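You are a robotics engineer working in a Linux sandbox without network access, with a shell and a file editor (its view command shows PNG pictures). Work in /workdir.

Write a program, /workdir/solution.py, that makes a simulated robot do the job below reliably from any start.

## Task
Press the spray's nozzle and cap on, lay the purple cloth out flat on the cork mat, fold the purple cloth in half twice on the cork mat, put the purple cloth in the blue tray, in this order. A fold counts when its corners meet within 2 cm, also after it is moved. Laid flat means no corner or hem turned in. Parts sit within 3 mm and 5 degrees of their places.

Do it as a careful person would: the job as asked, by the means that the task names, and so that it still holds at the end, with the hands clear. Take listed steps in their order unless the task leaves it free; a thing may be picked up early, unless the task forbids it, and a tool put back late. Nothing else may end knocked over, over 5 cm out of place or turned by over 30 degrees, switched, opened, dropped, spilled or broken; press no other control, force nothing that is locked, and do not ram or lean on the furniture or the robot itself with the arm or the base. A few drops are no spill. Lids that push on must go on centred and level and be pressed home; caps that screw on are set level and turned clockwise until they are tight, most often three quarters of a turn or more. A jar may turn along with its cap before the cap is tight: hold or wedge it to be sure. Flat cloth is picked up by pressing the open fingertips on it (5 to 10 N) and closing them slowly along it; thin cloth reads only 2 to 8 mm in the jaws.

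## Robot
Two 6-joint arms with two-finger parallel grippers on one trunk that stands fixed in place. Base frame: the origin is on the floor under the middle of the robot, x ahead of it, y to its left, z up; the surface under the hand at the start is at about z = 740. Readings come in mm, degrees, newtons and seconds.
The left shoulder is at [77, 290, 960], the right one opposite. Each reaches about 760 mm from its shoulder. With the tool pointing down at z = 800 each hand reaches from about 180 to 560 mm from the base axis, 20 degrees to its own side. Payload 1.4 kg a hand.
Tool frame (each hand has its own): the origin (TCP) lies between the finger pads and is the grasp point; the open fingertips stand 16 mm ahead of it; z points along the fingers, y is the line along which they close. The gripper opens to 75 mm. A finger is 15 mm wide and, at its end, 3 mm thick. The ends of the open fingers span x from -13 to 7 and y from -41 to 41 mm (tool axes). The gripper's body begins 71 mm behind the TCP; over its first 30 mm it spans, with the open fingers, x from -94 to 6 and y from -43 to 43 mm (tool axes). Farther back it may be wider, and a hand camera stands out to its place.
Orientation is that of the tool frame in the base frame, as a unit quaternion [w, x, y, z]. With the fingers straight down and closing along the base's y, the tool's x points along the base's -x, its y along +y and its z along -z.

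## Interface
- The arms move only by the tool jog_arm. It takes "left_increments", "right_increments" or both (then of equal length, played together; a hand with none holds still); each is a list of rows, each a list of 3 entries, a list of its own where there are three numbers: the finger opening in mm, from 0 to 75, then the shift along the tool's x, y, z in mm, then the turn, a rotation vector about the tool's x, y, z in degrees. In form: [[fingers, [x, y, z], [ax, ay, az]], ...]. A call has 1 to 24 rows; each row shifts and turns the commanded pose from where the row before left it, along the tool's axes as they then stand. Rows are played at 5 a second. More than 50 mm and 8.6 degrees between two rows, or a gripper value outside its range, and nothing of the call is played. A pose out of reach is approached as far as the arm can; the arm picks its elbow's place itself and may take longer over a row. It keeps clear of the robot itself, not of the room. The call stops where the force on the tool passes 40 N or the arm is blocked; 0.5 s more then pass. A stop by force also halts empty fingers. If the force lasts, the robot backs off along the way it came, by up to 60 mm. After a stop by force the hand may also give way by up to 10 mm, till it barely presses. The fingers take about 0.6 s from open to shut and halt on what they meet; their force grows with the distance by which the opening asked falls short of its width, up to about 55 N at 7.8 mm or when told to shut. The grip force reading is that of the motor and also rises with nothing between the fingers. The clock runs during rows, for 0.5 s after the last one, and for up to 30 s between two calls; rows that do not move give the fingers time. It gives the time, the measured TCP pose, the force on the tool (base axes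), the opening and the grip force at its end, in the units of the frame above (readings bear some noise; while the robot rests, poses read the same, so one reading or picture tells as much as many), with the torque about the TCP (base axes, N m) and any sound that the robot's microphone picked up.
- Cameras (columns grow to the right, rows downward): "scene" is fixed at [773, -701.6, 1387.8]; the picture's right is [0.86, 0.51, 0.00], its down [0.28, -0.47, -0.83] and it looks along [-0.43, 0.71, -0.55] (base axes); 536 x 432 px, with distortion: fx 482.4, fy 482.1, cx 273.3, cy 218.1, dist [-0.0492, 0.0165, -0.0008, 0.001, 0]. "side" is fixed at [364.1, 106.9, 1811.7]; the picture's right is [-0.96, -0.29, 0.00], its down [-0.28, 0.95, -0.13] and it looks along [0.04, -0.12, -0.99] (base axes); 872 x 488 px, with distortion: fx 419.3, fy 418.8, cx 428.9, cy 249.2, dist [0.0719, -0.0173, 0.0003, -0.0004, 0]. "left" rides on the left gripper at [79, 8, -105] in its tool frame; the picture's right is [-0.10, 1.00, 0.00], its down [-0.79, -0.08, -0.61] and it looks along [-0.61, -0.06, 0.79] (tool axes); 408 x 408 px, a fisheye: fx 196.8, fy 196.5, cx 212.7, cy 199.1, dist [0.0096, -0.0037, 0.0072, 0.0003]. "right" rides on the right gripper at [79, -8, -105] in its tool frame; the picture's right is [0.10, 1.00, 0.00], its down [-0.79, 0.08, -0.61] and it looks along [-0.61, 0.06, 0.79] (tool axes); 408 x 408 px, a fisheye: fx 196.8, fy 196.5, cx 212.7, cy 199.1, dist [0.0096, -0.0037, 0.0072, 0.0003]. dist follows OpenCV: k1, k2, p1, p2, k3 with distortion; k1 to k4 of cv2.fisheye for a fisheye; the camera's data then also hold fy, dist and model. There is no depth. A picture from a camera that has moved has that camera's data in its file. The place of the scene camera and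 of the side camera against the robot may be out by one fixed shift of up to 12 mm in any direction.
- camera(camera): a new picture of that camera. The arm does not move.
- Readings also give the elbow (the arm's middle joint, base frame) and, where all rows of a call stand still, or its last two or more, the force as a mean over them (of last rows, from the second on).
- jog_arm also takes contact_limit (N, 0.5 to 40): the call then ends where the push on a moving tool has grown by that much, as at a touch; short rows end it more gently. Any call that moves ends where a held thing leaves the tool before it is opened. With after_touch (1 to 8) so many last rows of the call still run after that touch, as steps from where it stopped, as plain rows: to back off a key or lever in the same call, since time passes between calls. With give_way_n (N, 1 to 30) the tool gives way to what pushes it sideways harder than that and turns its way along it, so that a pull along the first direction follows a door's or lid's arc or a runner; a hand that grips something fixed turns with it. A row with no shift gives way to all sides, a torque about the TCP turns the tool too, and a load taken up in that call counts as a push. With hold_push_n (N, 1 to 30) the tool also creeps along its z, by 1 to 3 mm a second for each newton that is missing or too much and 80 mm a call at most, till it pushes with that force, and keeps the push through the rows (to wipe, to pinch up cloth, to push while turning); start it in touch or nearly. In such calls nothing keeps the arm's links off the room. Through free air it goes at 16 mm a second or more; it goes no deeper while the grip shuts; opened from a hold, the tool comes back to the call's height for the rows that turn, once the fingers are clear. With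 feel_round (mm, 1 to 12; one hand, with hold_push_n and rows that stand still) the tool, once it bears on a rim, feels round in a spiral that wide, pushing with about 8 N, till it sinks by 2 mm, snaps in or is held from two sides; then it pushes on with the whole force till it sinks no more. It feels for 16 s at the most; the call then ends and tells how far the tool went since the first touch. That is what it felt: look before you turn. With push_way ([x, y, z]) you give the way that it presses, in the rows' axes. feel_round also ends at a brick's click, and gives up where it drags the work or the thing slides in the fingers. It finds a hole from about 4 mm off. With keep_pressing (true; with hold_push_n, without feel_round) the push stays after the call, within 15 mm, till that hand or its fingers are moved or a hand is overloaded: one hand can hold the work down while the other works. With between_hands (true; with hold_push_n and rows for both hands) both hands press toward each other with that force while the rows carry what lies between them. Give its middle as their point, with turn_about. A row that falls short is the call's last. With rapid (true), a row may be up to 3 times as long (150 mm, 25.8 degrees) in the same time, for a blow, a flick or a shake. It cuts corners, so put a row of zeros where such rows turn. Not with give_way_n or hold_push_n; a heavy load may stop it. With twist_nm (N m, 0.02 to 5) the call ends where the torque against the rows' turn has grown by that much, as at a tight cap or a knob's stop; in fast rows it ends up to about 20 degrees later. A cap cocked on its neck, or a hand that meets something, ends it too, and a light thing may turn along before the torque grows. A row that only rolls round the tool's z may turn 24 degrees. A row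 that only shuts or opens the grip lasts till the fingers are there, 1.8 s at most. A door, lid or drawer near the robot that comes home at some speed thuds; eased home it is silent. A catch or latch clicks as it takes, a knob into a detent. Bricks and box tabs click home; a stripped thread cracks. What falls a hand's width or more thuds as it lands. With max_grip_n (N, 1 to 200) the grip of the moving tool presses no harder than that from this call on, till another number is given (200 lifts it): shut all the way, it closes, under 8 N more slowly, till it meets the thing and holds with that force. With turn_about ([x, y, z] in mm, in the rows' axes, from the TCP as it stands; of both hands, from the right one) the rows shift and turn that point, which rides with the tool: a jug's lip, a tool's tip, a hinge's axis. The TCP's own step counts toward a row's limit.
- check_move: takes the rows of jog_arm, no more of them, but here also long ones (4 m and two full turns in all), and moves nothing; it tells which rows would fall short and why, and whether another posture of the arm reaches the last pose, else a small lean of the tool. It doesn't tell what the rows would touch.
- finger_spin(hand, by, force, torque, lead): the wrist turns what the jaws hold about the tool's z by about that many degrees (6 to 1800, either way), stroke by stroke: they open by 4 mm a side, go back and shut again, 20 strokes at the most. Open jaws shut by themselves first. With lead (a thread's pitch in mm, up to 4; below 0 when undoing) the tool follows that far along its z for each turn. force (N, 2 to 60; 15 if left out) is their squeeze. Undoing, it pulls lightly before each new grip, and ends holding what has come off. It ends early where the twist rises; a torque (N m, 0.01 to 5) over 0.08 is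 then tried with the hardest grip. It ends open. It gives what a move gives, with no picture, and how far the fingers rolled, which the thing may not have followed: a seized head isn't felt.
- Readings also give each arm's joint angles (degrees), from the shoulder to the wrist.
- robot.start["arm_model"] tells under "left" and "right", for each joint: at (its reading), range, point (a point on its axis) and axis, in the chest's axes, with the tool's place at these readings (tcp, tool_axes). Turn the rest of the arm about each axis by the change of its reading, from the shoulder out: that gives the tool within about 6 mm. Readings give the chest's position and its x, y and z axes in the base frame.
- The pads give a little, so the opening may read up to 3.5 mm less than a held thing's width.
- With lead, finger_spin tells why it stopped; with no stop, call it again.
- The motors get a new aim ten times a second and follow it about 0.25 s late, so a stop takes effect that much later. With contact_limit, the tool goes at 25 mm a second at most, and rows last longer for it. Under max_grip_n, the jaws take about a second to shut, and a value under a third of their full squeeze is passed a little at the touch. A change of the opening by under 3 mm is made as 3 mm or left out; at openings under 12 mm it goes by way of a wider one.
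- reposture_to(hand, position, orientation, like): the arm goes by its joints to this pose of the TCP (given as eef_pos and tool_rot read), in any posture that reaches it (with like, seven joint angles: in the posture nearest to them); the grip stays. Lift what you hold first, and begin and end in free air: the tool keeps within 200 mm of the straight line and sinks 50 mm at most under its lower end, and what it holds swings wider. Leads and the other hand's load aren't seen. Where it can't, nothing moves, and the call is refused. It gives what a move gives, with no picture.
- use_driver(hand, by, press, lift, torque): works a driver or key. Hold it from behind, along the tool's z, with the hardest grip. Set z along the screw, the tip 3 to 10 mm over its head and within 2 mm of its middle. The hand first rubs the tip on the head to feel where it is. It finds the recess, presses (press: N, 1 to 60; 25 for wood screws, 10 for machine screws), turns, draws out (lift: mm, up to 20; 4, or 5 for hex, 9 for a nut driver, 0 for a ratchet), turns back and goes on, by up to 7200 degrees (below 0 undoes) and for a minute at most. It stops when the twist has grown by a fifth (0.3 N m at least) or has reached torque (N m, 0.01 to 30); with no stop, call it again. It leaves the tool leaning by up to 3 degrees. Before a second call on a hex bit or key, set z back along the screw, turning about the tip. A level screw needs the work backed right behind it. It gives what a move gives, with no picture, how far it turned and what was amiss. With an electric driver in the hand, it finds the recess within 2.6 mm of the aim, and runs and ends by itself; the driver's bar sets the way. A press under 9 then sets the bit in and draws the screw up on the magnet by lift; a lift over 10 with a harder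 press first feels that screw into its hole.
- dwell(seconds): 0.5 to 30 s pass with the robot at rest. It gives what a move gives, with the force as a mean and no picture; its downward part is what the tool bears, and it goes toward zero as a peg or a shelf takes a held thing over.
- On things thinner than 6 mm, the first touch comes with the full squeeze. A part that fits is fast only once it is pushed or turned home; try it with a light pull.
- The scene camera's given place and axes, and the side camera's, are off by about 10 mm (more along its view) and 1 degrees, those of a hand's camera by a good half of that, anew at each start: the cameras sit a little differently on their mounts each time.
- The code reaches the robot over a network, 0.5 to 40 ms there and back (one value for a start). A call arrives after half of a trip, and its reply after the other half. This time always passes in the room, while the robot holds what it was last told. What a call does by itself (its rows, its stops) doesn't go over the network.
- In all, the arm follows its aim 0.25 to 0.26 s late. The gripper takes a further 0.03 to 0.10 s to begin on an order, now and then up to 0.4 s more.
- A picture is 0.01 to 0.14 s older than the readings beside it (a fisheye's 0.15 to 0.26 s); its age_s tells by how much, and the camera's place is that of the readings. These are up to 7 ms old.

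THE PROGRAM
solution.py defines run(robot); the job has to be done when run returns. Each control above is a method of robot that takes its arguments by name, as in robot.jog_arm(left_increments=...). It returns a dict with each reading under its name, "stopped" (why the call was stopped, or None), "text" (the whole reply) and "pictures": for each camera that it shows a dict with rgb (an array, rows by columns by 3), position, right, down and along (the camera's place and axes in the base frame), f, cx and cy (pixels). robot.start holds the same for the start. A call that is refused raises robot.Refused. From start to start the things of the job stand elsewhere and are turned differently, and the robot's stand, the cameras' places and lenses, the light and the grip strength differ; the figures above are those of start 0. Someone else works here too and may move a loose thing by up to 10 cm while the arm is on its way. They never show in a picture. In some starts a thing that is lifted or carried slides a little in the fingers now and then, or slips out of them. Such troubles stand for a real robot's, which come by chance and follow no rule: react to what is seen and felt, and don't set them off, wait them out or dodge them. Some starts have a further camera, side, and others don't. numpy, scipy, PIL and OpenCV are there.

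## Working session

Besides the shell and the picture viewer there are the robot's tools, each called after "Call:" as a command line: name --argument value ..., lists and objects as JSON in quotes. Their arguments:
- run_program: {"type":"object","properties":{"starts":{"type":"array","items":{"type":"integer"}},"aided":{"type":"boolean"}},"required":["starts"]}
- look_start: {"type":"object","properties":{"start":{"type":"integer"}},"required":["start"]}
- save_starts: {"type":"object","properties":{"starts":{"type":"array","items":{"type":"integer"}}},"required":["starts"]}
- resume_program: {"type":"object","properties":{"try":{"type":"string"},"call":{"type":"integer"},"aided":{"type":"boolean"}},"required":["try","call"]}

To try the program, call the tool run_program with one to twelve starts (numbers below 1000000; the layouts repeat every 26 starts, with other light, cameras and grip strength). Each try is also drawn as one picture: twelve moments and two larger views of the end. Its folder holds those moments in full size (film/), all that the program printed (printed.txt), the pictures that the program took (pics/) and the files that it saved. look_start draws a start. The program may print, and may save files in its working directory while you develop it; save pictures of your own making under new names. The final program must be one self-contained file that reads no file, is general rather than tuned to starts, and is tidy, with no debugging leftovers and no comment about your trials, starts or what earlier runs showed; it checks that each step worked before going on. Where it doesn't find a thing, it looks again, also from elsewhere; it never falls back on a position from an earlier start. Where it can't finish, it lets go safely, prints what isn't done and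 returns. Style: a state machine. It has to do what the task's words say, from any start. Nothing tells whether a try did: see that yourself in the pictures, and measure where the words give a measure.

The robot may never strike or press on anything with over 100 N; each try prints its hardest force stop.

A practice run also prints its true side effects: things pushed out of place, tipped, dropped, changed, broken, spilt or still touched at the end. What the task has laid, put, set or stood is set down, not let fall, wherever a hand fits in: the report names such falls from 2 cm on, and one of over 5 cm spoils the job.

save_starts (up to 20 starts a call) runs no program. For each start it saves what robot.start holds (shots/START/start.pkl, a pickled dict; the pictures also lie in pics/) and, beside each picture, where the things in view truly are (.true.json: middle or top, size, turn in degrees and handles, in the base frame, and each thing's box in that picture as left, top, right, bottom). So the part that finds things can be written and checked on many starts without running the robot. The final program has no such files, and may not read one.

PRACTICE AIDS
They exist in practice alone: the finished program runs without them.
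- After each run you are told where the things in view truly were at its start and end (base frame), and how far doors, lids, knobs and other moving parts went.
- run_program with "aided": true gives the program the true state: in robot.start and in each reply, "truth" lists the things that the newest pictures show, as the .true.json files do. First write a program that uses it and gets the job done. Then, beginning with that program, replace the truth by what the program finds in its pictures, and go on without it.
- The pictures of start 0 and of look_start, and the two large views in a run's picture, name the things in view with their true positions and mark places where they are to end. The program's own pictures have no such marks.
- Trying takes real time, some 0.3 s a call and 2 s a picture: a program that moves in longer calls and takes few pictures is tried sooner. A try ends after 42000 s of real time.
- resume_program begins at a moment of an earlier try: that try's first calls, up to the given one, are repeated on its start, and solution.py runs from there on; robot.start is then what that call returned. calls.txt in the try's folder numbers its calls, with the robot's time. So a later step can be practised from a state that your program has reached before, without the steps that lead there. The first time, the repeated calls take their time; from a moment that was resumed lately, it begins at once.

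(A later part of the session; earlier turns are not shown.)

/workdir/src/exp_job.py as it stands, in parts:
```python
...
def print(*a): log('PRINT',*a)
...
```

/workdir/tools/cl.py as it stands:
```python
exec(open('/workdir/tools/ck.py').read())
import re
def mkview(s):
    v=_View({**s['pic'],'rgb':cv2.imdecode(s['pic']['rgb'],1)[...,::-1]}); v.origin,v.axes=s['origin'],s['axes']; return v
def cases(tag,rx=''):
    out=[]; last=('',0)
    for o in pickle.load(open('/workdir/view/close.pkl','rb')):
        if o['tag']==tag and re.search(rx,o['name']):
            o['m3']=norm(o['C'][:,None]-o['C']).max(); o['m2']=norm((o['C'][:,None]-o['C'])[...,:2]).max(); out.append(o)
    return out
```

```bash
cd /workdir; sed -n 1,200p src/dev.py; cat src/exp_job.py; grep -n "def show" -A22 src/exp_base.py src/exp_fold3.py src/exp_fold4.py | cut -c1-220
```

```text
import time,types,pickle,os,io,builtins,traceback
np.set_printoptions(precision=1,suppress=True,linewidth=160)
_log=open('dev.txt','w')
NCALL=[0];CALLS=[]
def log(*a):
    builtins.print(f'[{NCALL[0]}]',*[np.round(x,2) if isinstance(x,float) else x for x in a],file=_log,flush=True)
class Wrap:
    def __init__(s,robot): s.r=robot;s.start=robot.start;s.Refused=robot.Refused;s.truth={};s.note(robot.start);s.pics=[];s.rig=None
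    def note(s,r):
        for t in r.get('truth') or []:
            if 'centre' in t or t['name'] not in s.truth: s.truth[t['name']]=t
    def __getattr__(s,n):
        def f(**k):
            r=getattr(s.r,n)(**k);NCALL[0]+=1;s.note(r)
            if n!='camera': CALLS.append((NCALL[0],n,k,{a:b for a,b in r.items() if a not in('pictures','truth','text')}))
            if r.get('stopped'): log('STOP',n,r['stopped'])
            for l in r.get('text','').split('\n'):
                if l and not l.startswith(('t:','left_','right_','chest','left joints','right joints','stopped in row','stops so far','hardest press')) and n!='camera': log('TEXT',l[:300])
            return r
        return f
SHOTS=[]
_View=View
class View(_View):
    def __init__(s,p):
        super().__init__(p); s.pic=p; s.n=NCALL[0]; s.tag=''
        w=W[0]
        if w is not None:
            s.truth=dict(w.truth)
            if w.rig is not None and w.rig.mat is not None: s.arms={a.side:(a.pose,a.width,a.q,a.model.camera_mount()) for a in w.rig.arms}
        SHOTS.append(s)
        if len(SHOTS)>12: SHOTS[-12]=types.SimpleNamespace(**{k:v for k,v in SHOTS[-12].__dict__.items() if k!='image' and (k!='pic' or SHOTS[-12].tag or globals().get('ALLSHOTS'))})
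W=[None]
def dump():
    rig=W[0].rig
    for s in SHOTS:
        if hasattr(s,'pic') and s.pic['rgb'].ndim==3:
            s.pic=dict(s.pic,rgb=cv2.imencode('.png' if s.fisheye and not s.tag.startswith(('corner','survey_look')) else '.jpg',np.ascontiguousarray(s.pic['rgb'][...,::-1]))[1].ravel())
    pickle.dump(({a:b for a,b in W[0].start.items() if a not in('pictures','truth','text')},CALLS),open('calls.pkl','wb'))
    pickle.dump(dict(mat=(rig.mat.centre,rig.mat.axes) if rig and rig.mat else None,shots=[{k:v for k,v in s.__dict__.items() if k in('pic','n','tag','truth','arms','origin','axes','mount')} for s in SHOTS if s.tag or globals().get('ALLSHOTS')]),open('shots.pkl','wb'))
def T(name):
    return [t for n,t in W[0].truth.items() if name in n][0]
def world(p):
    m=W[0].rig.mat
    return m.centre+(np.array(p,float)-MATTRUE[0])@m.axes.T
MATTRUE=[None]
class _P(pickle.Pickler):
    def persistent_id(s,o): return 'robot' if o is W[0] else None
    def reducer_override(s,o):
        if isinstance(o,type) and globals().get(o.__name__) is o and o.__name__ in MINE: return _cls,(o.__name__,)
        return NotImplemented
def _cls(n): return globals()[n]
def _enc(o,seen):
    if o is W[0]: return ('@robot',)
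    if isinstance(o,type): return ('@cls',o.__name__)
    if type(o).__name__ in MINE:
        if id(o) in seen: return ('@ref',id(o))
        seen.add(id(o)); return ('@obj',type(o).__name__,id(o),_enc({k:v for k,v in o.__dict__.items() if k not in('reply','pic','truth','seen','arms0','recheck')},seen))
    if isinstance(o,dict): return ('@dict',[(_enc(k,seen),_enc(v,seen)) for k,v in o.items()])
    if isinstance(o,list): return [_enc(v,seen) for v in o]
    if isinstance(o,tuple): return ('@tup',[_enc(v,seen) for v in o])
    return o
def _dec(o,seen):
    if isinstance(o,list): return [_dec(v,seen) for v in o]
    if isinstance(o,tuple):
        if o[0]=='@robot': return W[0]
        if o[0]=='@cls': return globals()[o[1]]
        if o[0]=='@ref': return seen[o[1]]
        if o[0]=='@tup': return tuple(_dec(v,seen) for v in o[1])
        if o[0]=='@dict': return {_dec(k,seen):_dec(v,seen) for k,v in o[1]}
        x=seen[o[2]]=object.__new__(globals()[o[1]]);x.__dict__.update(_dec(o[3],seen));return x
    return o
class _Mine:
    def __contains__(s,n): return isinstance(globals().get(n),type) and getattr(globals()[n],'__module__','')==Rig.__module__ and n!='Wrap'
MINE=_Mine()
def checkpoint(name,extra=None):
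    rig=W[0].rig
    rig.left.play([None])
    W[0].truth['@last']={k:v for k,v in LAST.items() if k in('prs','before')}
    pickle.dump((_enc((rig,extra),set()),NCALL[0],MATTRUE[0],W[0].truth),open(f'ck_{rig.reply["t"]:.1f}.pkl','wb'))
    log('CHECKPOINT',name,'t',rig.reply['t'],'call',NCALL[0])
def begin(robot):
    W[0]=w=Wrap(robot)
    if robot.start['t']>0:
        import glob
        fs=sorted(glob.glob(f'/workdir/runs/*/ck_{robot.start["t"]:.1f}.pkl'))
        for f in fs[::-1]:
            st,NCALL[0],MATTRUE[0],tr=pickle.load(open(f,'rb'))
            rig,extra=_dec(st,{})
            if norm(rig.right.kin.forward(rig.right.q)[0]-robot.start['right_eef_pos'])<1.5: break
        else: raise SystemExit('no checkpoint '+str(fs))
        w.truth={**tr,**w.truth};LAST.update(tr.get('@last',{}));w.rig=rig;[a.resync(False) for a in rig.arms];rig.reply=robot.start
        return rig,extra
    if 'cork mat' in w.truth: MATTRUE[0]=np.array(w.truth['cork mat']['top'])
    return None,None
def run(robot):
    rig,extra=begin(robot)
    try: experiment(W[0],rig,extra)
    except Exception:
        log(traceback.format_exc()); builtins.print('EXC',traceback.format_exc()[-100:])
    finally: dump()
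def tw(n): return world(T(n)['centre'])
def st(tag,*names):
    if MATTRUE[0] is None: return
    log('   ',tag,[(n,tw(n).round(1).tolist(),T(n).get('yaw'),T(n).get('tilt')) for n in names if any(n in k for k in W[0].truth)])
def misalign(arm,held,bottle):
    if MATTRUE[0] is None: return
    believed=arm.point+arm.axes@held.centre-bottle.centre; true=tw(held.name)-tw('bottle')+UP*13.5
    e=true-believed; a=unit(np.cross(arm.axes[:,1],UP))
    log('   MISALIGN ahead',round(e@a,1),'side',round(e@arm.axes[:,1],1),'z',round(e[2],1),yt(arm.axes))
def print(*a): log('PRINT',*a)
def experiment(w,rig,extra):
    G=globals()
    if rig is None: job=Job(w); w.rig=job.rig; name='calibrate'
    else: job,name=extra
    name=(rig and G.get('FORCE')) or name
    state=getattr(job,name); next_variant()
    if rig is not None and getattr(job,'bottle',None) is None and not job.loose: job.bottle=Bottle(tw('bottle')-UP*13.5)
    if not hasattr(job.rig,'tray'): job.rig.tray=None
    if rig is not None: job.recheck=job.look_at_cloth if job.rig.tray else job.locate_tray
    for a in job.rig.arms: a.__dict__.setdefault('empty',SHUT)
    if G.get('SHUTS') and rig is None:
        for i in range(99):
            try: os.mkdir(f'/tmp/var_{TAG}_s{i}'); G['SHUT']=SHUTS[i%len(SHUTS)]; log('SHUT',SHUT); break
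            except FileExistsError: pass
    if not hasattr(job,'seen'):
        job.seen=survey(job.rig) if not job.loose and name not in('look_at_cloth','fold_second') else None
    now=lambda: getattr(job.rig,'reply',{'t':0})['t']
    try:
        while state and state.__name__ not in STOP and now()<G.get('TMAX',400):
            log('STATE',state.__name__,now())
            try: state=state()
            except (Failed,w.Refused) as e:
                log('FAILED',e); job.failed.append(state); state=None if G.get('NOREC') else job.recover
            if state and state.__name__=='find_parts' and G.get('NOSPRAY'):
                job.loose=[]; job.bottle=Bottle(tw('bottle')-UP*13.5); state=job.locate_tray
            if state and state.__name__=='finish' and G.get('LOOP'): log('DONE',now()); job.visits={}; state=job.start_over('again',job.open_square)
            if state and G.get('LOOP') and MATTRUE[0] is not None:
                if state.__name__=='take_end' and LAST.get('m1',0)>G.get('M1',24): state=job.start_over('miss1',job.open_strip)
                if state.__name__=='stow_cloth' and LAST.get('m2',0)>G.get('M2',36): state=job.start_over('miss2',job.open_square)
            if state and state.__name__ in CHECK: checkpoint(state.__name__,(job,state.__name__))
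    except GiveUp as e: job.stand_down(e)
    log('END',now(),job.visits)
src/exp_base.py:23:def show(o,q,tag):
src/exp_base.py-24-    plan=o.plan; view=o.views[0]
src/exp_base.py-25-    im=np.clip(plan.of(view,view.image,745)[::-1,::-1,::-1]*190,0,255).astype(np.uint8).copy()
src/exp_base.py-26-    for p in o.points[::4]: cv2.circle(im,px(plan,p),0,(0,255,255),-1)
src/exp_base.py-27-    for k in o.corners: cv2.putText(im,str(int(k.angle)),px(plan,k.point-k.inward*16),0,.55,(255,255,255),1)
src/exp_base.py-28-    text=f'{tag} a{o.area:.2f}'
src/exp_base.py-29-    log('   QUAD',tag,'area',round(o.area,3),'sides',q.sides,'gaps',q.gaps,'wob',round(q.wobble,1))
src/exp_base.py-30-    if MATTRUE[0] is not None:
src/exp_base.py-31-        C=tc(); t=T('cloth'); text+=f" o{t['lies_open']}"
src/exp_base.py-32-        for i,p in enumerate(C):
src/exp_base.py-33-            cv2.circle(im,px(plan,p),4,(0,0,255),-1);cv2.putText(im,f'{i}:{int(p[2]-743)}',px(plan,p+[-16,0,0]),0,.55,(0,0,255),1)
src/exp_base.py-34-        log('   TRUE',tag,t['lies_open'],'top',t['top_z'],'sides',norm(C-np.roll(C,-1,0)).round(),'z',(C[:,2]-743).round())
src/exp_base.py-35-        if tag=='fold1' and 'before' in LAST:
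src/exp_base.py-36-            B=LAST['before']; far=np.argsort(-B[:,0]); prs=[(i,min(far[2:],key=lambda j:abs(B[j,1]-B[i,1]))) for i in sorted(far[:2],key=lambda i:-B[i,1])]
src/exp_base.py-37-            LAST['m1']=max(norm(C[i]-C[j]) for i,j in prs); LAST['prs']=prs; log('   MISS1',ints(prs),[ints(C[i]-C[j]) for i,j in prs])
src/exp_base.py-38-            text+=' m'+str([int(norm(C[i]-C[j])) for i,j in prs])
src/exp_base.py-39-        if tag in('fold2','tray') and 'prs' in LAST:
src/exp_base.py-40-            (a,b),(c,d)=LAST['prs']; m=int(norm(C[:,None]-C).max())
src/exp_base.py-41-            log('   MISS2',tag,'max',m,'first',[ints(C[i]-C[j]) for i,j in LAST['prs']],'second',[ints(C[i]-C[j]) for i,j in ((c,a),(d,b))])
src/exp_base.py-42-            text+=f' m{m}'; LAST['m2']=m
src/exp_base.py-43-    LAST.update(im=im,plan=plan,text=text,c=o.centre,file=f'top_{NCALL[0]:04d}.png'); save_top()
src/exp_base.py-44-    for v in o.views: v.tag='survey_'+tag
src/exp_base.py-45-    closeups(q,tag)
```

```bash
cd /workdir; grep -n "" runs/141_start91/dev.txt | tail -75 | cut -c1-330; cat tools/cz.py tools/pw.py
```

```text
341:[818]    hover left (-89, 12) 0.0
342:[820]    hover right (90, 12) 0.0
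343:[820]    corner [0,9] 1:[12,7,11]
344:[820]    corner [0,2] 0:[1,-2,2]
345:[824]    rake [('l', 21.0, (-89, 12), '[2,-1,1]', 1.5, 1), ('r', 21.0, (90, 12), '[-9,-2,1]', 4.2, 10)]
346:[826]     taken l w1.5 (-89, 13, 2) 1:[-1,-11,17] r w2.0 (89, 12, 0) 0:[-1,-12,-1]
347:[828]     pulled l w1.5 (-89, 12, 0) 1:[1,-11,17] r w2.0 (90, 13, 0) 0:[0,-13,-1]
348:[829]     far l w1.5 (-89, 12, 0) 2:[-8,9,10] r w2.0 (90, 13, 0) 3:[2,3,4]
349:[832]    corner [-11,10] 2:[1,0,11]
350:[834]    corner [-1,6] 3:[7,-3,4]
351:[837]     down l w1.5 (-86, 11, -15) 1:[15,5,27] 2:[0,1,12] r w2.0 (86, 11, 15) 0:[17,-1,10] 3:[6,-4,1]
352:[840]     laid l w21.8 (-89, 13, 0) 1:[1,-4,11] 2:[0,0,11] r w21.9 (89, 12, 0) 0:[9,-3,10] 3:[6,-5,1]
353:[840]    GOALS [[469.27, 92.82, -1.0, -0.01, 0.01, -1.0], [458.7, -185.5, -1.0, -0.01, -0.01, 1.0]]
354:[840] STATE check_first 1361.6
355:[845]    QUAD fold1 area 0.49 sides [150.8 290.9 144.4 300.8] gaps [4.5 2.9 1.6 5.1] wob 7.3
356:[845]    TRUE fold1 0.5 top 756.0 sides [286.   4. 284.  10.] z [10. 11. 11.  1.]
357:[845]    MISS1 [[2,1],[3,0]] ['[1,-4,0]', '[3,-2,-9]']
358:[848]    closeup fold1 -120 89 159
359:[848]    APART1 -45.0 14
360:[851]    closeup fold1 158 88 162
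361:[851]    APART1 45.0 9
362:[851] STATE take_end 1377.1
363:[851]    corner [0,0] 0:[2,6,10] 3:[0,3,1]
364:[855]    hover right (-2, 28) 0.0
365:[855]    corner [2,-5] 1:[3,3,11] 2:[6,2,11]
366:[859]    rake [('r', 21.0, (-2, 28), '[-2,1,1]', 1.9, 9)]
367:[861]     taken r w1.9 (-3, 28, 0) 1:[-2,-3,0] 2:[-15,-18,-2]
368:[866]     far r w1.9 (-3, 29, 0) 0:[0,6,10] 3:[-1,3,1]
369:[866]    under 0.95 0.0
370:[867]     lifted r w1.9 (-3, 29, 0) 1:[-2,-2,-1] 2:[-36,-17,-32]
371:[871]     put r w24.0 (-3, 29, 0) 1:[12,5,7] 2:[7,-4,8]
372:[875]    hover right (-2, 30) 0.0
373:[875]    corner [2,0] 1:[10,5,7] 2:[5,-4,8]
374:[879]    rake [('r', 23.0, (-2, 30), '[1,3,0]', 2.6, 10)]
375:[881]     taken r w2.6 (-1, 31, -1) 1:[-2,-3,5] 2:[-13,-15,2]
376:[886]     far r w2.6 (-1, 32, -1) 0:[4,1,12] 3:[0,4,1]
377:[886]    under 0.0 0.82
378:[887]     lifted r w2.6 (-1, 32, -1) 1:[-3,-3,6] 2:[-14,-18,0]
379:[887] STATE fold_second 1418.3
380:[887]    lean 25.0
381:[890]     arc w2.6 1 0:[15,-8,-6] 1:[-1,-4,5] 2:[-14,-16,6] 3:[18,-5,-16] | 0:[4,0,11] 1:[20,5,22] 2:[32,-8,23] 3:[1,4,1]
382:[892]     down r w2.6 (-9, 15, 25) 0:[3,1,10] 1:[20,9,20] 2:[29,-4,23] 3:[1,4,1]
383:[895]     laid r w18.0 (-2, 16, 0) 0:[3,0,3] 1:[-4,0,12] 2:[-1,-7,14] 3:[1,3,1]
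384:[895]    GOAL2 [[471.12, 97.22, -0.04, -1.0, -1.0, 0.04], [455.94, -190.48, 0.04, 1.0, -1.0, 0.04]]
385:[895] STATE check_second 1432.1
386:[900]    QUAD fold2 area 0.27 sides [152.1 145.9 155.4 168.6] gaps [11.  10.1  5.9  8.1] wob 7.5
387:[900]    TRUE fold2 0.27 top 770.0 sides [11.  8. 17.  4.] z [ 3. 12. 14.  1.]
388:[900]    MISS2 fold2 max 16 first ['[7,3,2]', '[-3,-2,-2]'] second ['[-10,2,-13]', '[0,7,-9]']
389:[903]    closeup fold2 -171 89 161
390:[903]    APART [18,21]
391:[904]     PILE measured top 27 DAB-C [10,-2,13] [3,-5,11] [3,2,2] C [453,-189,744] max 16
392:[904] STATE stow_cloth 1441.8
393:[909]    tray [196.7 330.2] [218.9 219.3] 89.42
394:[913]    hover left (44, 12) 0.0
395:[917]     before w39.8 (44, 12, 0)  turn 1 DAB-C [10,-2,13] [3,-5,11] [3,2,2] max 16
396:[919]     rake w2.6 (44, 12, 0)  turn 0 DAB-C [10,-3,12] [4,-6,10] [3,3,2] max 15
397:[919]    turns [129,113,93,76,62,59,58,58,57,57,56,55,55] [39,23,3,-14,-28,-31,-32,-32,-33,-26,-17,-8,0]
398:[922]     tow w2.6 (-30, 13, 0) 1 turn -65 DAB-C [11,-8,11] [5,-12,9] [3,2,2] max 17
399:[924]     tow w2.6 (-35, 27, 7) 8 turn -63 DAB-C [15,-12,7] [11,-14,5] [3,2,1] max 20
400:[926]     tow w2.6 (-41, 31, 19) 1 turn -66 DAB-C [7,-26,8] [2,-29,7] [2,1,2] max 31
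401:[929]     free w16.3 (-43, 32, 22)  turn -67 DAB-C [8,-26,7] [2,-30,7] [1,1,1] max 31
402:[929] STATE check_tray 1475.6
403:[935]    QUAD tray area 0.28 sides [176.9 140.3 163.9 155.3] gaps [14.1  0.5  5.7 12.6] wob 9.5
404:[935]    TRUE tray 0.29 top 766.0 sides [31.  7. 28.  2.] z [3. 9. 9. 2.]
405:[935]    MISS2 tray max 31 first ['[6,-4,0]', '[-1,1,-1]'] second ['[21,17,-7]', '[28,12,-6]']
406:[935]    inside [102.5 104.5] [[-55,-115],[102,-33],[49,97],[-102,33]] -125
407:[938]    closeup tray 102 89 169
408:[938]    APART [11,13]
409:[939]     PILE measured top 23 DAB-C [-21,-17,7] [-27,-13,7] [1,-1,1] C [643,177,745] max 31
410:[939] DONE 1488.3
411:[939] PRINT again: laying it out again
412:[939] STATE open_square 1488.3
413:[943]    hover left (0, 30) 0.0
414:[946]    pinch [('l', [11.5, -1.5, 0.3], 3.9, np.float64(8.04))]
415:[950] END 1515.5 {}
# usage: cz.py RUNGLOB.. : collect close views into /workdir/view/close.pkl (list of dicts: name, tag, views, corners D A B C, quad)
exec(open('/workdir/tools/ck.py').read())
import re
out=pickle.load(open('/workdir/view/close.pkl','rb')) if os.path.exists('/workdir/view/close.pkl') else []
have={o['name'] for o in out}
for r in sys.argv[1:]:
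  for d in sorted(glob.glob(f'/workdir/runs/{r}')):
    try: S,mat=shots(d.split('/')[-1])
    except Exception as e: print(d,'no shots'); continue
    prs=[(int(re.match(r'\[(\d+)',l)[1]),eval(re.search(r'MISS1 (\S+)',l)[1])) for l in open(d+'/dev.txt') if 'MISS1' in l]
    cur=None; sur=[]
    def slim(v): return dict(pic={**v.pic,'rgb':cv2.imencode('.png',v.bgr)[1]},origin=v.origin,axes=v.axes,tag=v.tag)
    for v in S:
        t=v.tag or ''
        if t.startswith('survey_'):
            if cur: sur=[]
            cur=None; sur=sur[-1:]+[v]
        if t.startswith('close_') and v.fisheye:
            if cur is None:
                (D,A),(C,B)=[p for n,p in prs if n<=v.n][-1]
                cur=dict(name=d.split('/')[-1].replace('_start','/')+f':{v.n}',tag=t[6:],views=[],survey=[slim(s) for s in sur],C=tru(v,mat,'cloth','own_corners')[[D,A,B,C]],quad=v.mount[0],mount=v.mount)
                if cur['name'] not in have: out.append(cur)
            cur['views'].append(slim(v))
pickle.dump(out,open('/workdir/view/close.pkl','wb')); print(len(out),{t:sum(o['tag']==t for o in out) for t in {o['tag'] for o in out}})
# usage: pw.py tags 'PAR' 'PAR'.. : top-view estimates for parameter sets
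exec(open('/workdir/tools/cl.py').read()); exec(open('/workdir/src/pile.py').read())
class Q: pass
K=sorted(sum((cases(t,os.environ.get('RX','')) for t in sys.argv[1].split(',')),[]),key=lambda o:o['m2']); K=[o for o in K if o['m2']<float(os.environ.get('MAX',30))]
for o in K:
    if 'mount' in o: o['h']=Hold(*o['mount'][:3],0.); o['v']=mkview(o['views'][0])
    else: q=Q(); q.corners=o['quad']; q.ways=np.roll(q.corners,-1,0)-q.corners; o['h']=Hold.on(q,along(90.),along(180.),0.); o['v']=mkview(o['views'][1])
print(*['%2s'%o['name'][4:].split(':')[0][-2:] for o in K]);print(*['%2d'%o['m2'] for o in K]); print(*['%2d'%o['m3'] for o in K]); print()
B=dict(PAR)
for a in sys.argv[2:]:
    PAR.update(B); PAR.update(eval(f'dict({a})')); print(*['%2d'%eval(PAR.get('ex','spread'),Pile(o['v'],o['h'],750.).__dict__) for o in K],a)
```

```bash
cd /workdir; cat > tools/tows.py <<'E'
import re,glob,sys,numpy as np
np.set_printoptions(precision=0,suppress=True,linewidth=200)
ALL=[]
for r in sys.argv[1:]:
  for d in sorted(glob.glob(f'/workdir/runs/{r}_*')):
    cur=None
    for l in open(d+'/dev.txt'):
        m=re.search(r'\]\s+(before|rake|tow|free) w([\d.]+) (\(.*?\)).*turn (\S+) DAB-C (\S+) (\S+) (\S+) max (\d+)',l)
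        if m:
            if m[1]=='before': cur=[]
            D,A,B=(np.array(eval(m[i]),float) for i in (5,6,7))
            top=(D+A)/2-B/2
            u=(top[0]-top[1])/2**.5; v=(top[0]+top[1])/2**.5
            cur.append((u,v,int(m[8]),m[3],m[4],m[2]))
            if m[1]=='free':
                print(d.split('/')[-1].replace('_start','/'),int(d.split('start')[1])%26,' '.join('(%d,%d)%d'%c[:3] for c in cur),cur[-2][3],cur[-1][4],'w',cur[1][5],end=' ')
                if len(cur)==6: ALL.append([c[:2] for c in cur])
        m=re.search(r'QUAD tray area (\S+) sides (\[.*?\])',l)
        if m and cur: print(m[1],np.array(m[2][1:-1].split(),float)); cur=None
A=np.array(ALL); d=np.diff(A,axis=1); print('mean',d.mean(0).round(1).tolist()); print('sd',d.std(0).round(1).tolist()); t=A[:,-1]-A[:,0]; print(t.mean(0),t.std(0))
E
python3 tools/tows.py 139 140 141; tools/py tools/cz.py '141_*'
```

```text
139/1 1 (-3,-5)14 (-3,-4)14 (-6,-3)14 (-6,-3)14 (-4,0)12 (-4,0)13 (-43, 43, 22) -71 w 1.6 0.24 [155. 142. 145. 146.]
139/1 1 (-1,-1)29 (-2,-1)28 (-2,0)34 (-2,0)27 (-4,-3)26 (-5,-3)28 (-42, 43, 22) -69 w 5.1 0.26 [167. 151. 154. 138.]
139/13 13 (-2,12)21 (-2,12)21 (-3,12)22 (-1,12)19 (0,11)18 (-1,11)19 (-42, 31, 21) -79 w 2.9 0.25 [146. 145. 152. 155.]
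139/17 17 (-3,14)23 (-8,14)25 (-10,11)26 (-10,10)25 (-9,7)22 (-9,7)21 (-42, 44, 22) -77 w 2.0 0.24 [163. 140. 133. 159.]
139/18 18 (-1,8)17 (-2,8)17 (-3,8)18 (-2,8)17 (-2,2)15 (-2,2)14 (-38, 27, 17) -82 w 2.6 0.25 [152. 151. 153. 141.]
139/23 23 (-2,4)16 (-3,3)15 (-7,1)17 (-10,-3)17 (-12,-14)23 (-12,-14)23 (-42, 34, 21) -73 w 4.4 0.25 [160. 140. 142. 158.]
139/3 3 (0,12)26 (-2,10)23 (-2,10)24 (-2,10)25 (-1,10)26 (-1,9)26 (-45, 37, 23) -89 w 2.5 0.26 [148. 150. 146. 162.]
140/61 9 (2,-4)13 (1,-5)13 (0,-6)15 (2,-7)15 (3,-10)20 (2,-9)20 (-53, 38, 35) -77 w 2.9 0.26 [156. 148. 164. 146.]
140/61 9 (0,6)14 (0,6)13 (-1,6)14 (0,7)13 (0,2)13 (0,2)13 (-53, 38, 34) -73 w 2.9 0.26 [152. 145. 157. 152.]
140/72 20 (12,4)23 (12,4)21 (12,4)21 (13,6)23 (11,1)22 (10,2)21 (-38, 28, 17) -68 w 2.5 0.25 [154. 145. 152. 147.]
140/76 24 (1,17)29 (1,17)29 (0,16)29 (2,16)26 (0,12)20 (0,13)21 (-41, 35, 20) -81 w 3.9 0.26 [152. 147. 150. 160.]
140/76 24 (8,5)18 (7,3)19 (7,2)18 (7,1)18 (10,-6)23 (9,-4)23 (-41, 34, 20) -65 w 2.7 0.25 [154. 143. 152. 150.]
141/54 2 (3,8)17 (3,9)17 (2,9)18 (1,10)18 (4,5)15 (4,5)14 (-34, 16, 9) -66 w 2.8 0.25 [147. 141. 154. 155.]
141/56 4 (4,-11)18 (4,-12)18 (5,-12)19 (5,-11)18 (6,-13)21 (5,-11)20 (-43, 43, 22) -64 w 6.0 0.26 [163. 143. 156. 146.]
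141/59 7 (6,5)22 (7,5)22 (6,5)21 (8,5)22 (-2,1)13 (-2,2)13 (-39, 27, 17) -78 w 5.1 0.25 [145. 145. 153. 150.]
141/64 12 (9,-15)27 (10,-13)28 (9,-14)28 (10,-15)27 (10,-19)29 (10,-18)29 (-44, 37, 23) -62 w 2.7 0.26 [159. 144. 151. 157.]
141/72 20 (9,14)18 (5,12)17 (5,11)16 (6,13)17 (7,12)18 (7,12)18 (-38, 28, 17) -73 w 3.1 0.26 [146. 141. 159. 160.]
141/78 0 (-10,-7)21 (-13,-3)23 (-12,-4)23 (-12,0)24 (-21,-6)31 (-22,-6)32 (-37, 23, 14) -61 w 2.6 0.24 [149. 142. 154. 143.]
141/91 13 (6,0)16 (8,0)15 (12,-3)17 (18,-1)20 (22,-17)31 (23,-16)31 (-41, 31, 19) -67 w 2.6 0.28 [177. 140. 164. 155.]
mean [[-0.7, 0.0], [-0.4, -0.6], [0.8, 0.2], [-0.7, -4.4], [-0.1, 0.3]]
sd [[1.4, 1.2], [1.6, 1.2], [1.7, 1.9], [3.6, 3.9], [0.5, 0.6]]
[-1. -5.] [6. 6.]
298 {'fold1': 165, 'fold2': 114, 'tray': 19}
```

```bash
cd /workdir; cat tools/cl.py tools/ck.py; cat src/clothsee.py
```

```text
exec(open('/workdir/tools/ck.py').read())
import re
def mkview(s):
    v=_View({**s['pic'],'rgb':cv2.imdecode(s['pic']['rgb'],1)[...,::-1]}); v.origin,v.axes=s['origin'],s['axes']; return v
def cases(tag,rx=''):
    out=[]; last=('',0)
    for o in pickle.load(open('/workdir/view/close.pkl','rb')):
        if o['tag']==tag and re.search(rx,o['name']):
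            o['m3']=norm(o['C'][:,None]-o['C']).max(); o['m2']=norm((o['C'][:,None]-o['C'])[...,:2]).max(); out.append(o)
    return out
from common import *
import os
_cwd=os.getcwd(); os.chdir('/tmp'); exec(open('/workdir/solution.py').read()); os.chdir(_cwd)
print=builtins.print; sys.tracebacklimit=6
def log(*a): print(*[np.round(x,2) if isinstance(x,float) else x for x in a])
def ck(run,k=-1):
    fs=sorted(glob.glob(f'/workdir/runs/{run}/ck_*.pkl'),key=lambda f:float(f.split('ck_')[1][:-4]))
    s,n,MATTRUE[0],tr=pickle.load(open(fs[k],'rb')); rig,extra=_dec(s,{}); return rig,extra
def shots(run):
    d=pickle.load(open(glob.glob(f'/workdir/runs/{run}')[0]+'/shots.pkl','rb'));out=[]
    for s in d['shots']:
        if s['pic']['rgb'].ndim==1: s['pic']['rgb']=cv2.imdecode(s['pic']['rgb'],1)[...,::-1]
        v=_View(s['pic']);v.__dict__.update(s);v.bgr=np.ascontiguousarray(s['pic']['rgb'][...,::-1]);out.append(v)
    mat=Mat(d['mat'][0],0);mat.axes=d['mat'][1]
    return out,mat
def tru(v,mat,name,key='centre'):
    t=[t for n,t in v.truth.items() if name in n][0]
    return mat.centre+(np.array(t[key],float)-v.truth['cork mat']['top'])@mat.axes.T
def over(v,part,col,im,k=3):
    for p in v.project(part.contour(v)[0]): cv2.circle(im,tuple(np.int32((p+.5)*k)),1,col,-1)
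def crop(v,parts,half=70,k=3):
    im=cv2.resize(v.bgr,None,fx=k,fy=k,interpolation=cv2.INTER_CUBIC)
    for p,c in zip(parts,[(0,0,255),(0,255,0),(255,0,0)]): over(v,p,c,im,k)
    u,w=np.int32(v.project(parts[0].centre)*k); im=cv2.copyMakeBorder(im,*[half*k]*4,0)
    return im[w:w+2*half*k,u:u+2*half*k].copy()


# ---------------------------------------------------------------- seeing the cloth

SIDE = 297.0


def purple(image):
    """How purple each pixel is, from 0 to 1."""
    red, green, blue = np.moveaxis(image / (image.sum(-1, keepdims=True) + 0.08), -1, 0)
    return np.clip(np.minimum((red + blue) / 2.0 - green, 3.0 * (np.minimum(red, blue) - green)) / 0.075, 0.0, 1.0)


def bare(image):
    """How surely each pixel shows the bench, the mat or the tray, from 0 to 1."""
    return (1.0 - purple(image)) * ((image.max(-1) > 0.55) | (image[..., 0] > 1.5 * image[..., 2] + 0.05))


class TopMap:
    """A plan of the bench at 1 mm a cell; rows run along x and columns along y."""

    def __init__(self, low, high):
        self.low = np.asarray(low, float)[:2]
        x, y = np.meshgrid(np.arange(low[0], high[0]), np.arange(low[1], high[1]), indexing="ij")
        self.xy = np.stack([x, y], -1)

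    def of(self, view, image, z):
        return view.sample(image, np.dstack([self.xy, np.full(self.xy.shape[:2], z)]))


def cloth_map(views, plan, z=MAT_Z + 2.0):
    """Cells that some view shows purple and none shows as bare bench, mat or tray."""
    cloth, ground = (np.max([plan.of(view, kind(view.image), z) for view in views], axis=0) for kind in (purple, bare))
    return (cloth > 0.5) & (ground < 0.5)


class Outline:
    """The cloth's outline on the bench, as points 1 mm apart, with its convex corners."""

    def __init__(self, mask, plan, views):
        self.mask, self.plan, self.views = mask, plan, views
        contour = max(cv2.findContours(mask.astype(np.uint8), cv2.RETR_EXTERNAL, cv2.CHAIN_APPROX_NONE)[0], key=len)
        points = ndimage.gaussian_filter1d(contour[:, 0, ::-1] + plan.low, 1.5, axis=0, mode="wrap")
        points = np.vstack([points, points[:1]])
        length = np.concatenate([[0.0], np.cumsum(norm(np.diff(points, axis=0)))])
        steps = np.arange(0.0, length[-1], 1.0)
        self.points = np.column_stack([np.interp(steps, length, column) for column in points.T] + [0 * steps + MAT_Z])
        self.area = cv2.contourArea(contour) / SIDE ** 2
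        self.centre = at_height(plan.xy[mask].mean(0), MAT_Z)
        if self.turning(20).sum() < 0:
            self.points = self.points[::-1]
        turning = self.turning(22)
        peaks = (turning == ndimage.maximum_filter1d(turning, 41, mode="wrap")) & (turning > 28.0)
        self.corners = [Corner(self, index) for index in np.flatnonzero(peaks)]

    def turning(self, reach):
        ahead = np.roll(self.points, -reach, 0) - self.points
        return wrap(heading(ahead) - heading(np.roll(ahead, reach, 0)))

    def stretch(self, first, last):
        return self.points[np.arange(first, last) % len(self.points)]


class Corner:
    """A convex corner of the outline: its point, its inner angle and the direction into the cloth."""

    def __init__(self, outline, index):
        self.index = index
        self.point = outline.points[index]
        back, ahead = outline.stretch(index - 40, index - 8)[::-1], outline.stretch(index + 8, index + 40)
        self.sides = [unit(side[16:].mean(0) - side[:16].mean(0)) for side in (back, ahead)]
        self.angle = np.degrees(np.arccos(np.clip(self.sides[0] @ self.sides[1], -1.0, 1.0)))
        self.inward = unit(unit(back.mean(0) - self.point) + unit(ahead.mean(0) - self.point))


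class Quad:
    """Four straight lines fitted to an outline. The corners run anticlockwise."""

    def __init__(self, outline):
        points = outline.points
        box = np.pad(cv2.boxPoints(cv2.minAreaRect(points[:, :2].astype(np.float32))), [(0, 0), (0, 1)], constant_values=MAT_Z)
        corners = box[np.argsort(heading(box - box.mean(0)))].astype(float)
        for _ in range(4):
            ways = np.roll(corners, -1, 0) - corners
            share = ((points[:, None] - corners) * ways).sum(-1) / norm(ways) ** 2
            off = np.cross(points[:, None] - corners, unit(ways))[..., 2]
            lines = []
            for k in range(4):
                near = (np.abs(off).argmin(1) == k) & (np.abs(share[:, k] - 0.5) < 0.42)
                slope, shift = np.polyfit(share[near, k], off[near, k], 1) if near.sum() > 20 else (0.0, 0.0)
                out = np.cross(unit(ways[k]), UP)
                lines.append((corners[k] + shift * out, ways[k] + slope * out))
            corners = np.array([p + u * np.cross(q - p, v)[2] / np.cross(u, v)[2] for (p, u), (q, v) in zip(lines[-1:] + lines, lines)])
        self.corners, self.centre = corners, corners.mean(0)
        self.ways = np.roll(corners, -1, 0) - corners
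        self.sides = norm(self.ways)
        self.gaps = norm(points[:, None] - corners).min(0)
        self.wobble = np.abs(off).min(1).max()


class Tray:
    """The blue tray: a square with a low rim."""

    HALF, FLOOR, RIM = 108.0, 744.0, 770.0

    def __init__(self, centre, yaw):
        self.centre, self.axes = at_height(centre, self.FLOOR), rot(2, yaw)

    @classmethod
    def find(cls, views, mat):
        """The tray, if the views together show all of it."""
        plan = TopMap(mat.centre - [250.0, 100.0, 0.0], mat.centre + [480.0, 620.0, 0.0])
        mask = np.zeros(plan.xy.shape[:2], bool)
        for view in views:
            red, green, blue = np.moveaxis(view.image / (view.image.sum(-1, keepdims=True) + 0.1), -1, 0)
            shown = ((green - red > 0.05) & (blue - green > 0.06)).astype(np.float32)
            mask |= (plan.of(view, shown, cls.FLOOR) > 0.5) & (plan.of(view, shown, cls.RIM) > 0.5)
        patches = blobs(mask, 5000)
        if not patches:
            return None
        centre, sides, yaw = cv2.minAreaRect(plan.xy[patches[0]].astype(np.float32))
        log('   tray', np.array(centre) - mat.centre[:2], np.array(sides), yaw)
        return cls(centre, (yaw + 45.0) % 90.0 - 45.0) if np.abs(np.array(sides) - 2.0 * cls.HALF).max() < 22.0 else None

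    def local(self, points):
        return ((points - self.centre) @ self.axes)[..., :2]

    def beside(self, points):
        """How far points lie from the rim, seen from above."""
        return np.abs(np.abs(self.local(points)).max(-1) - self.HALF)
```

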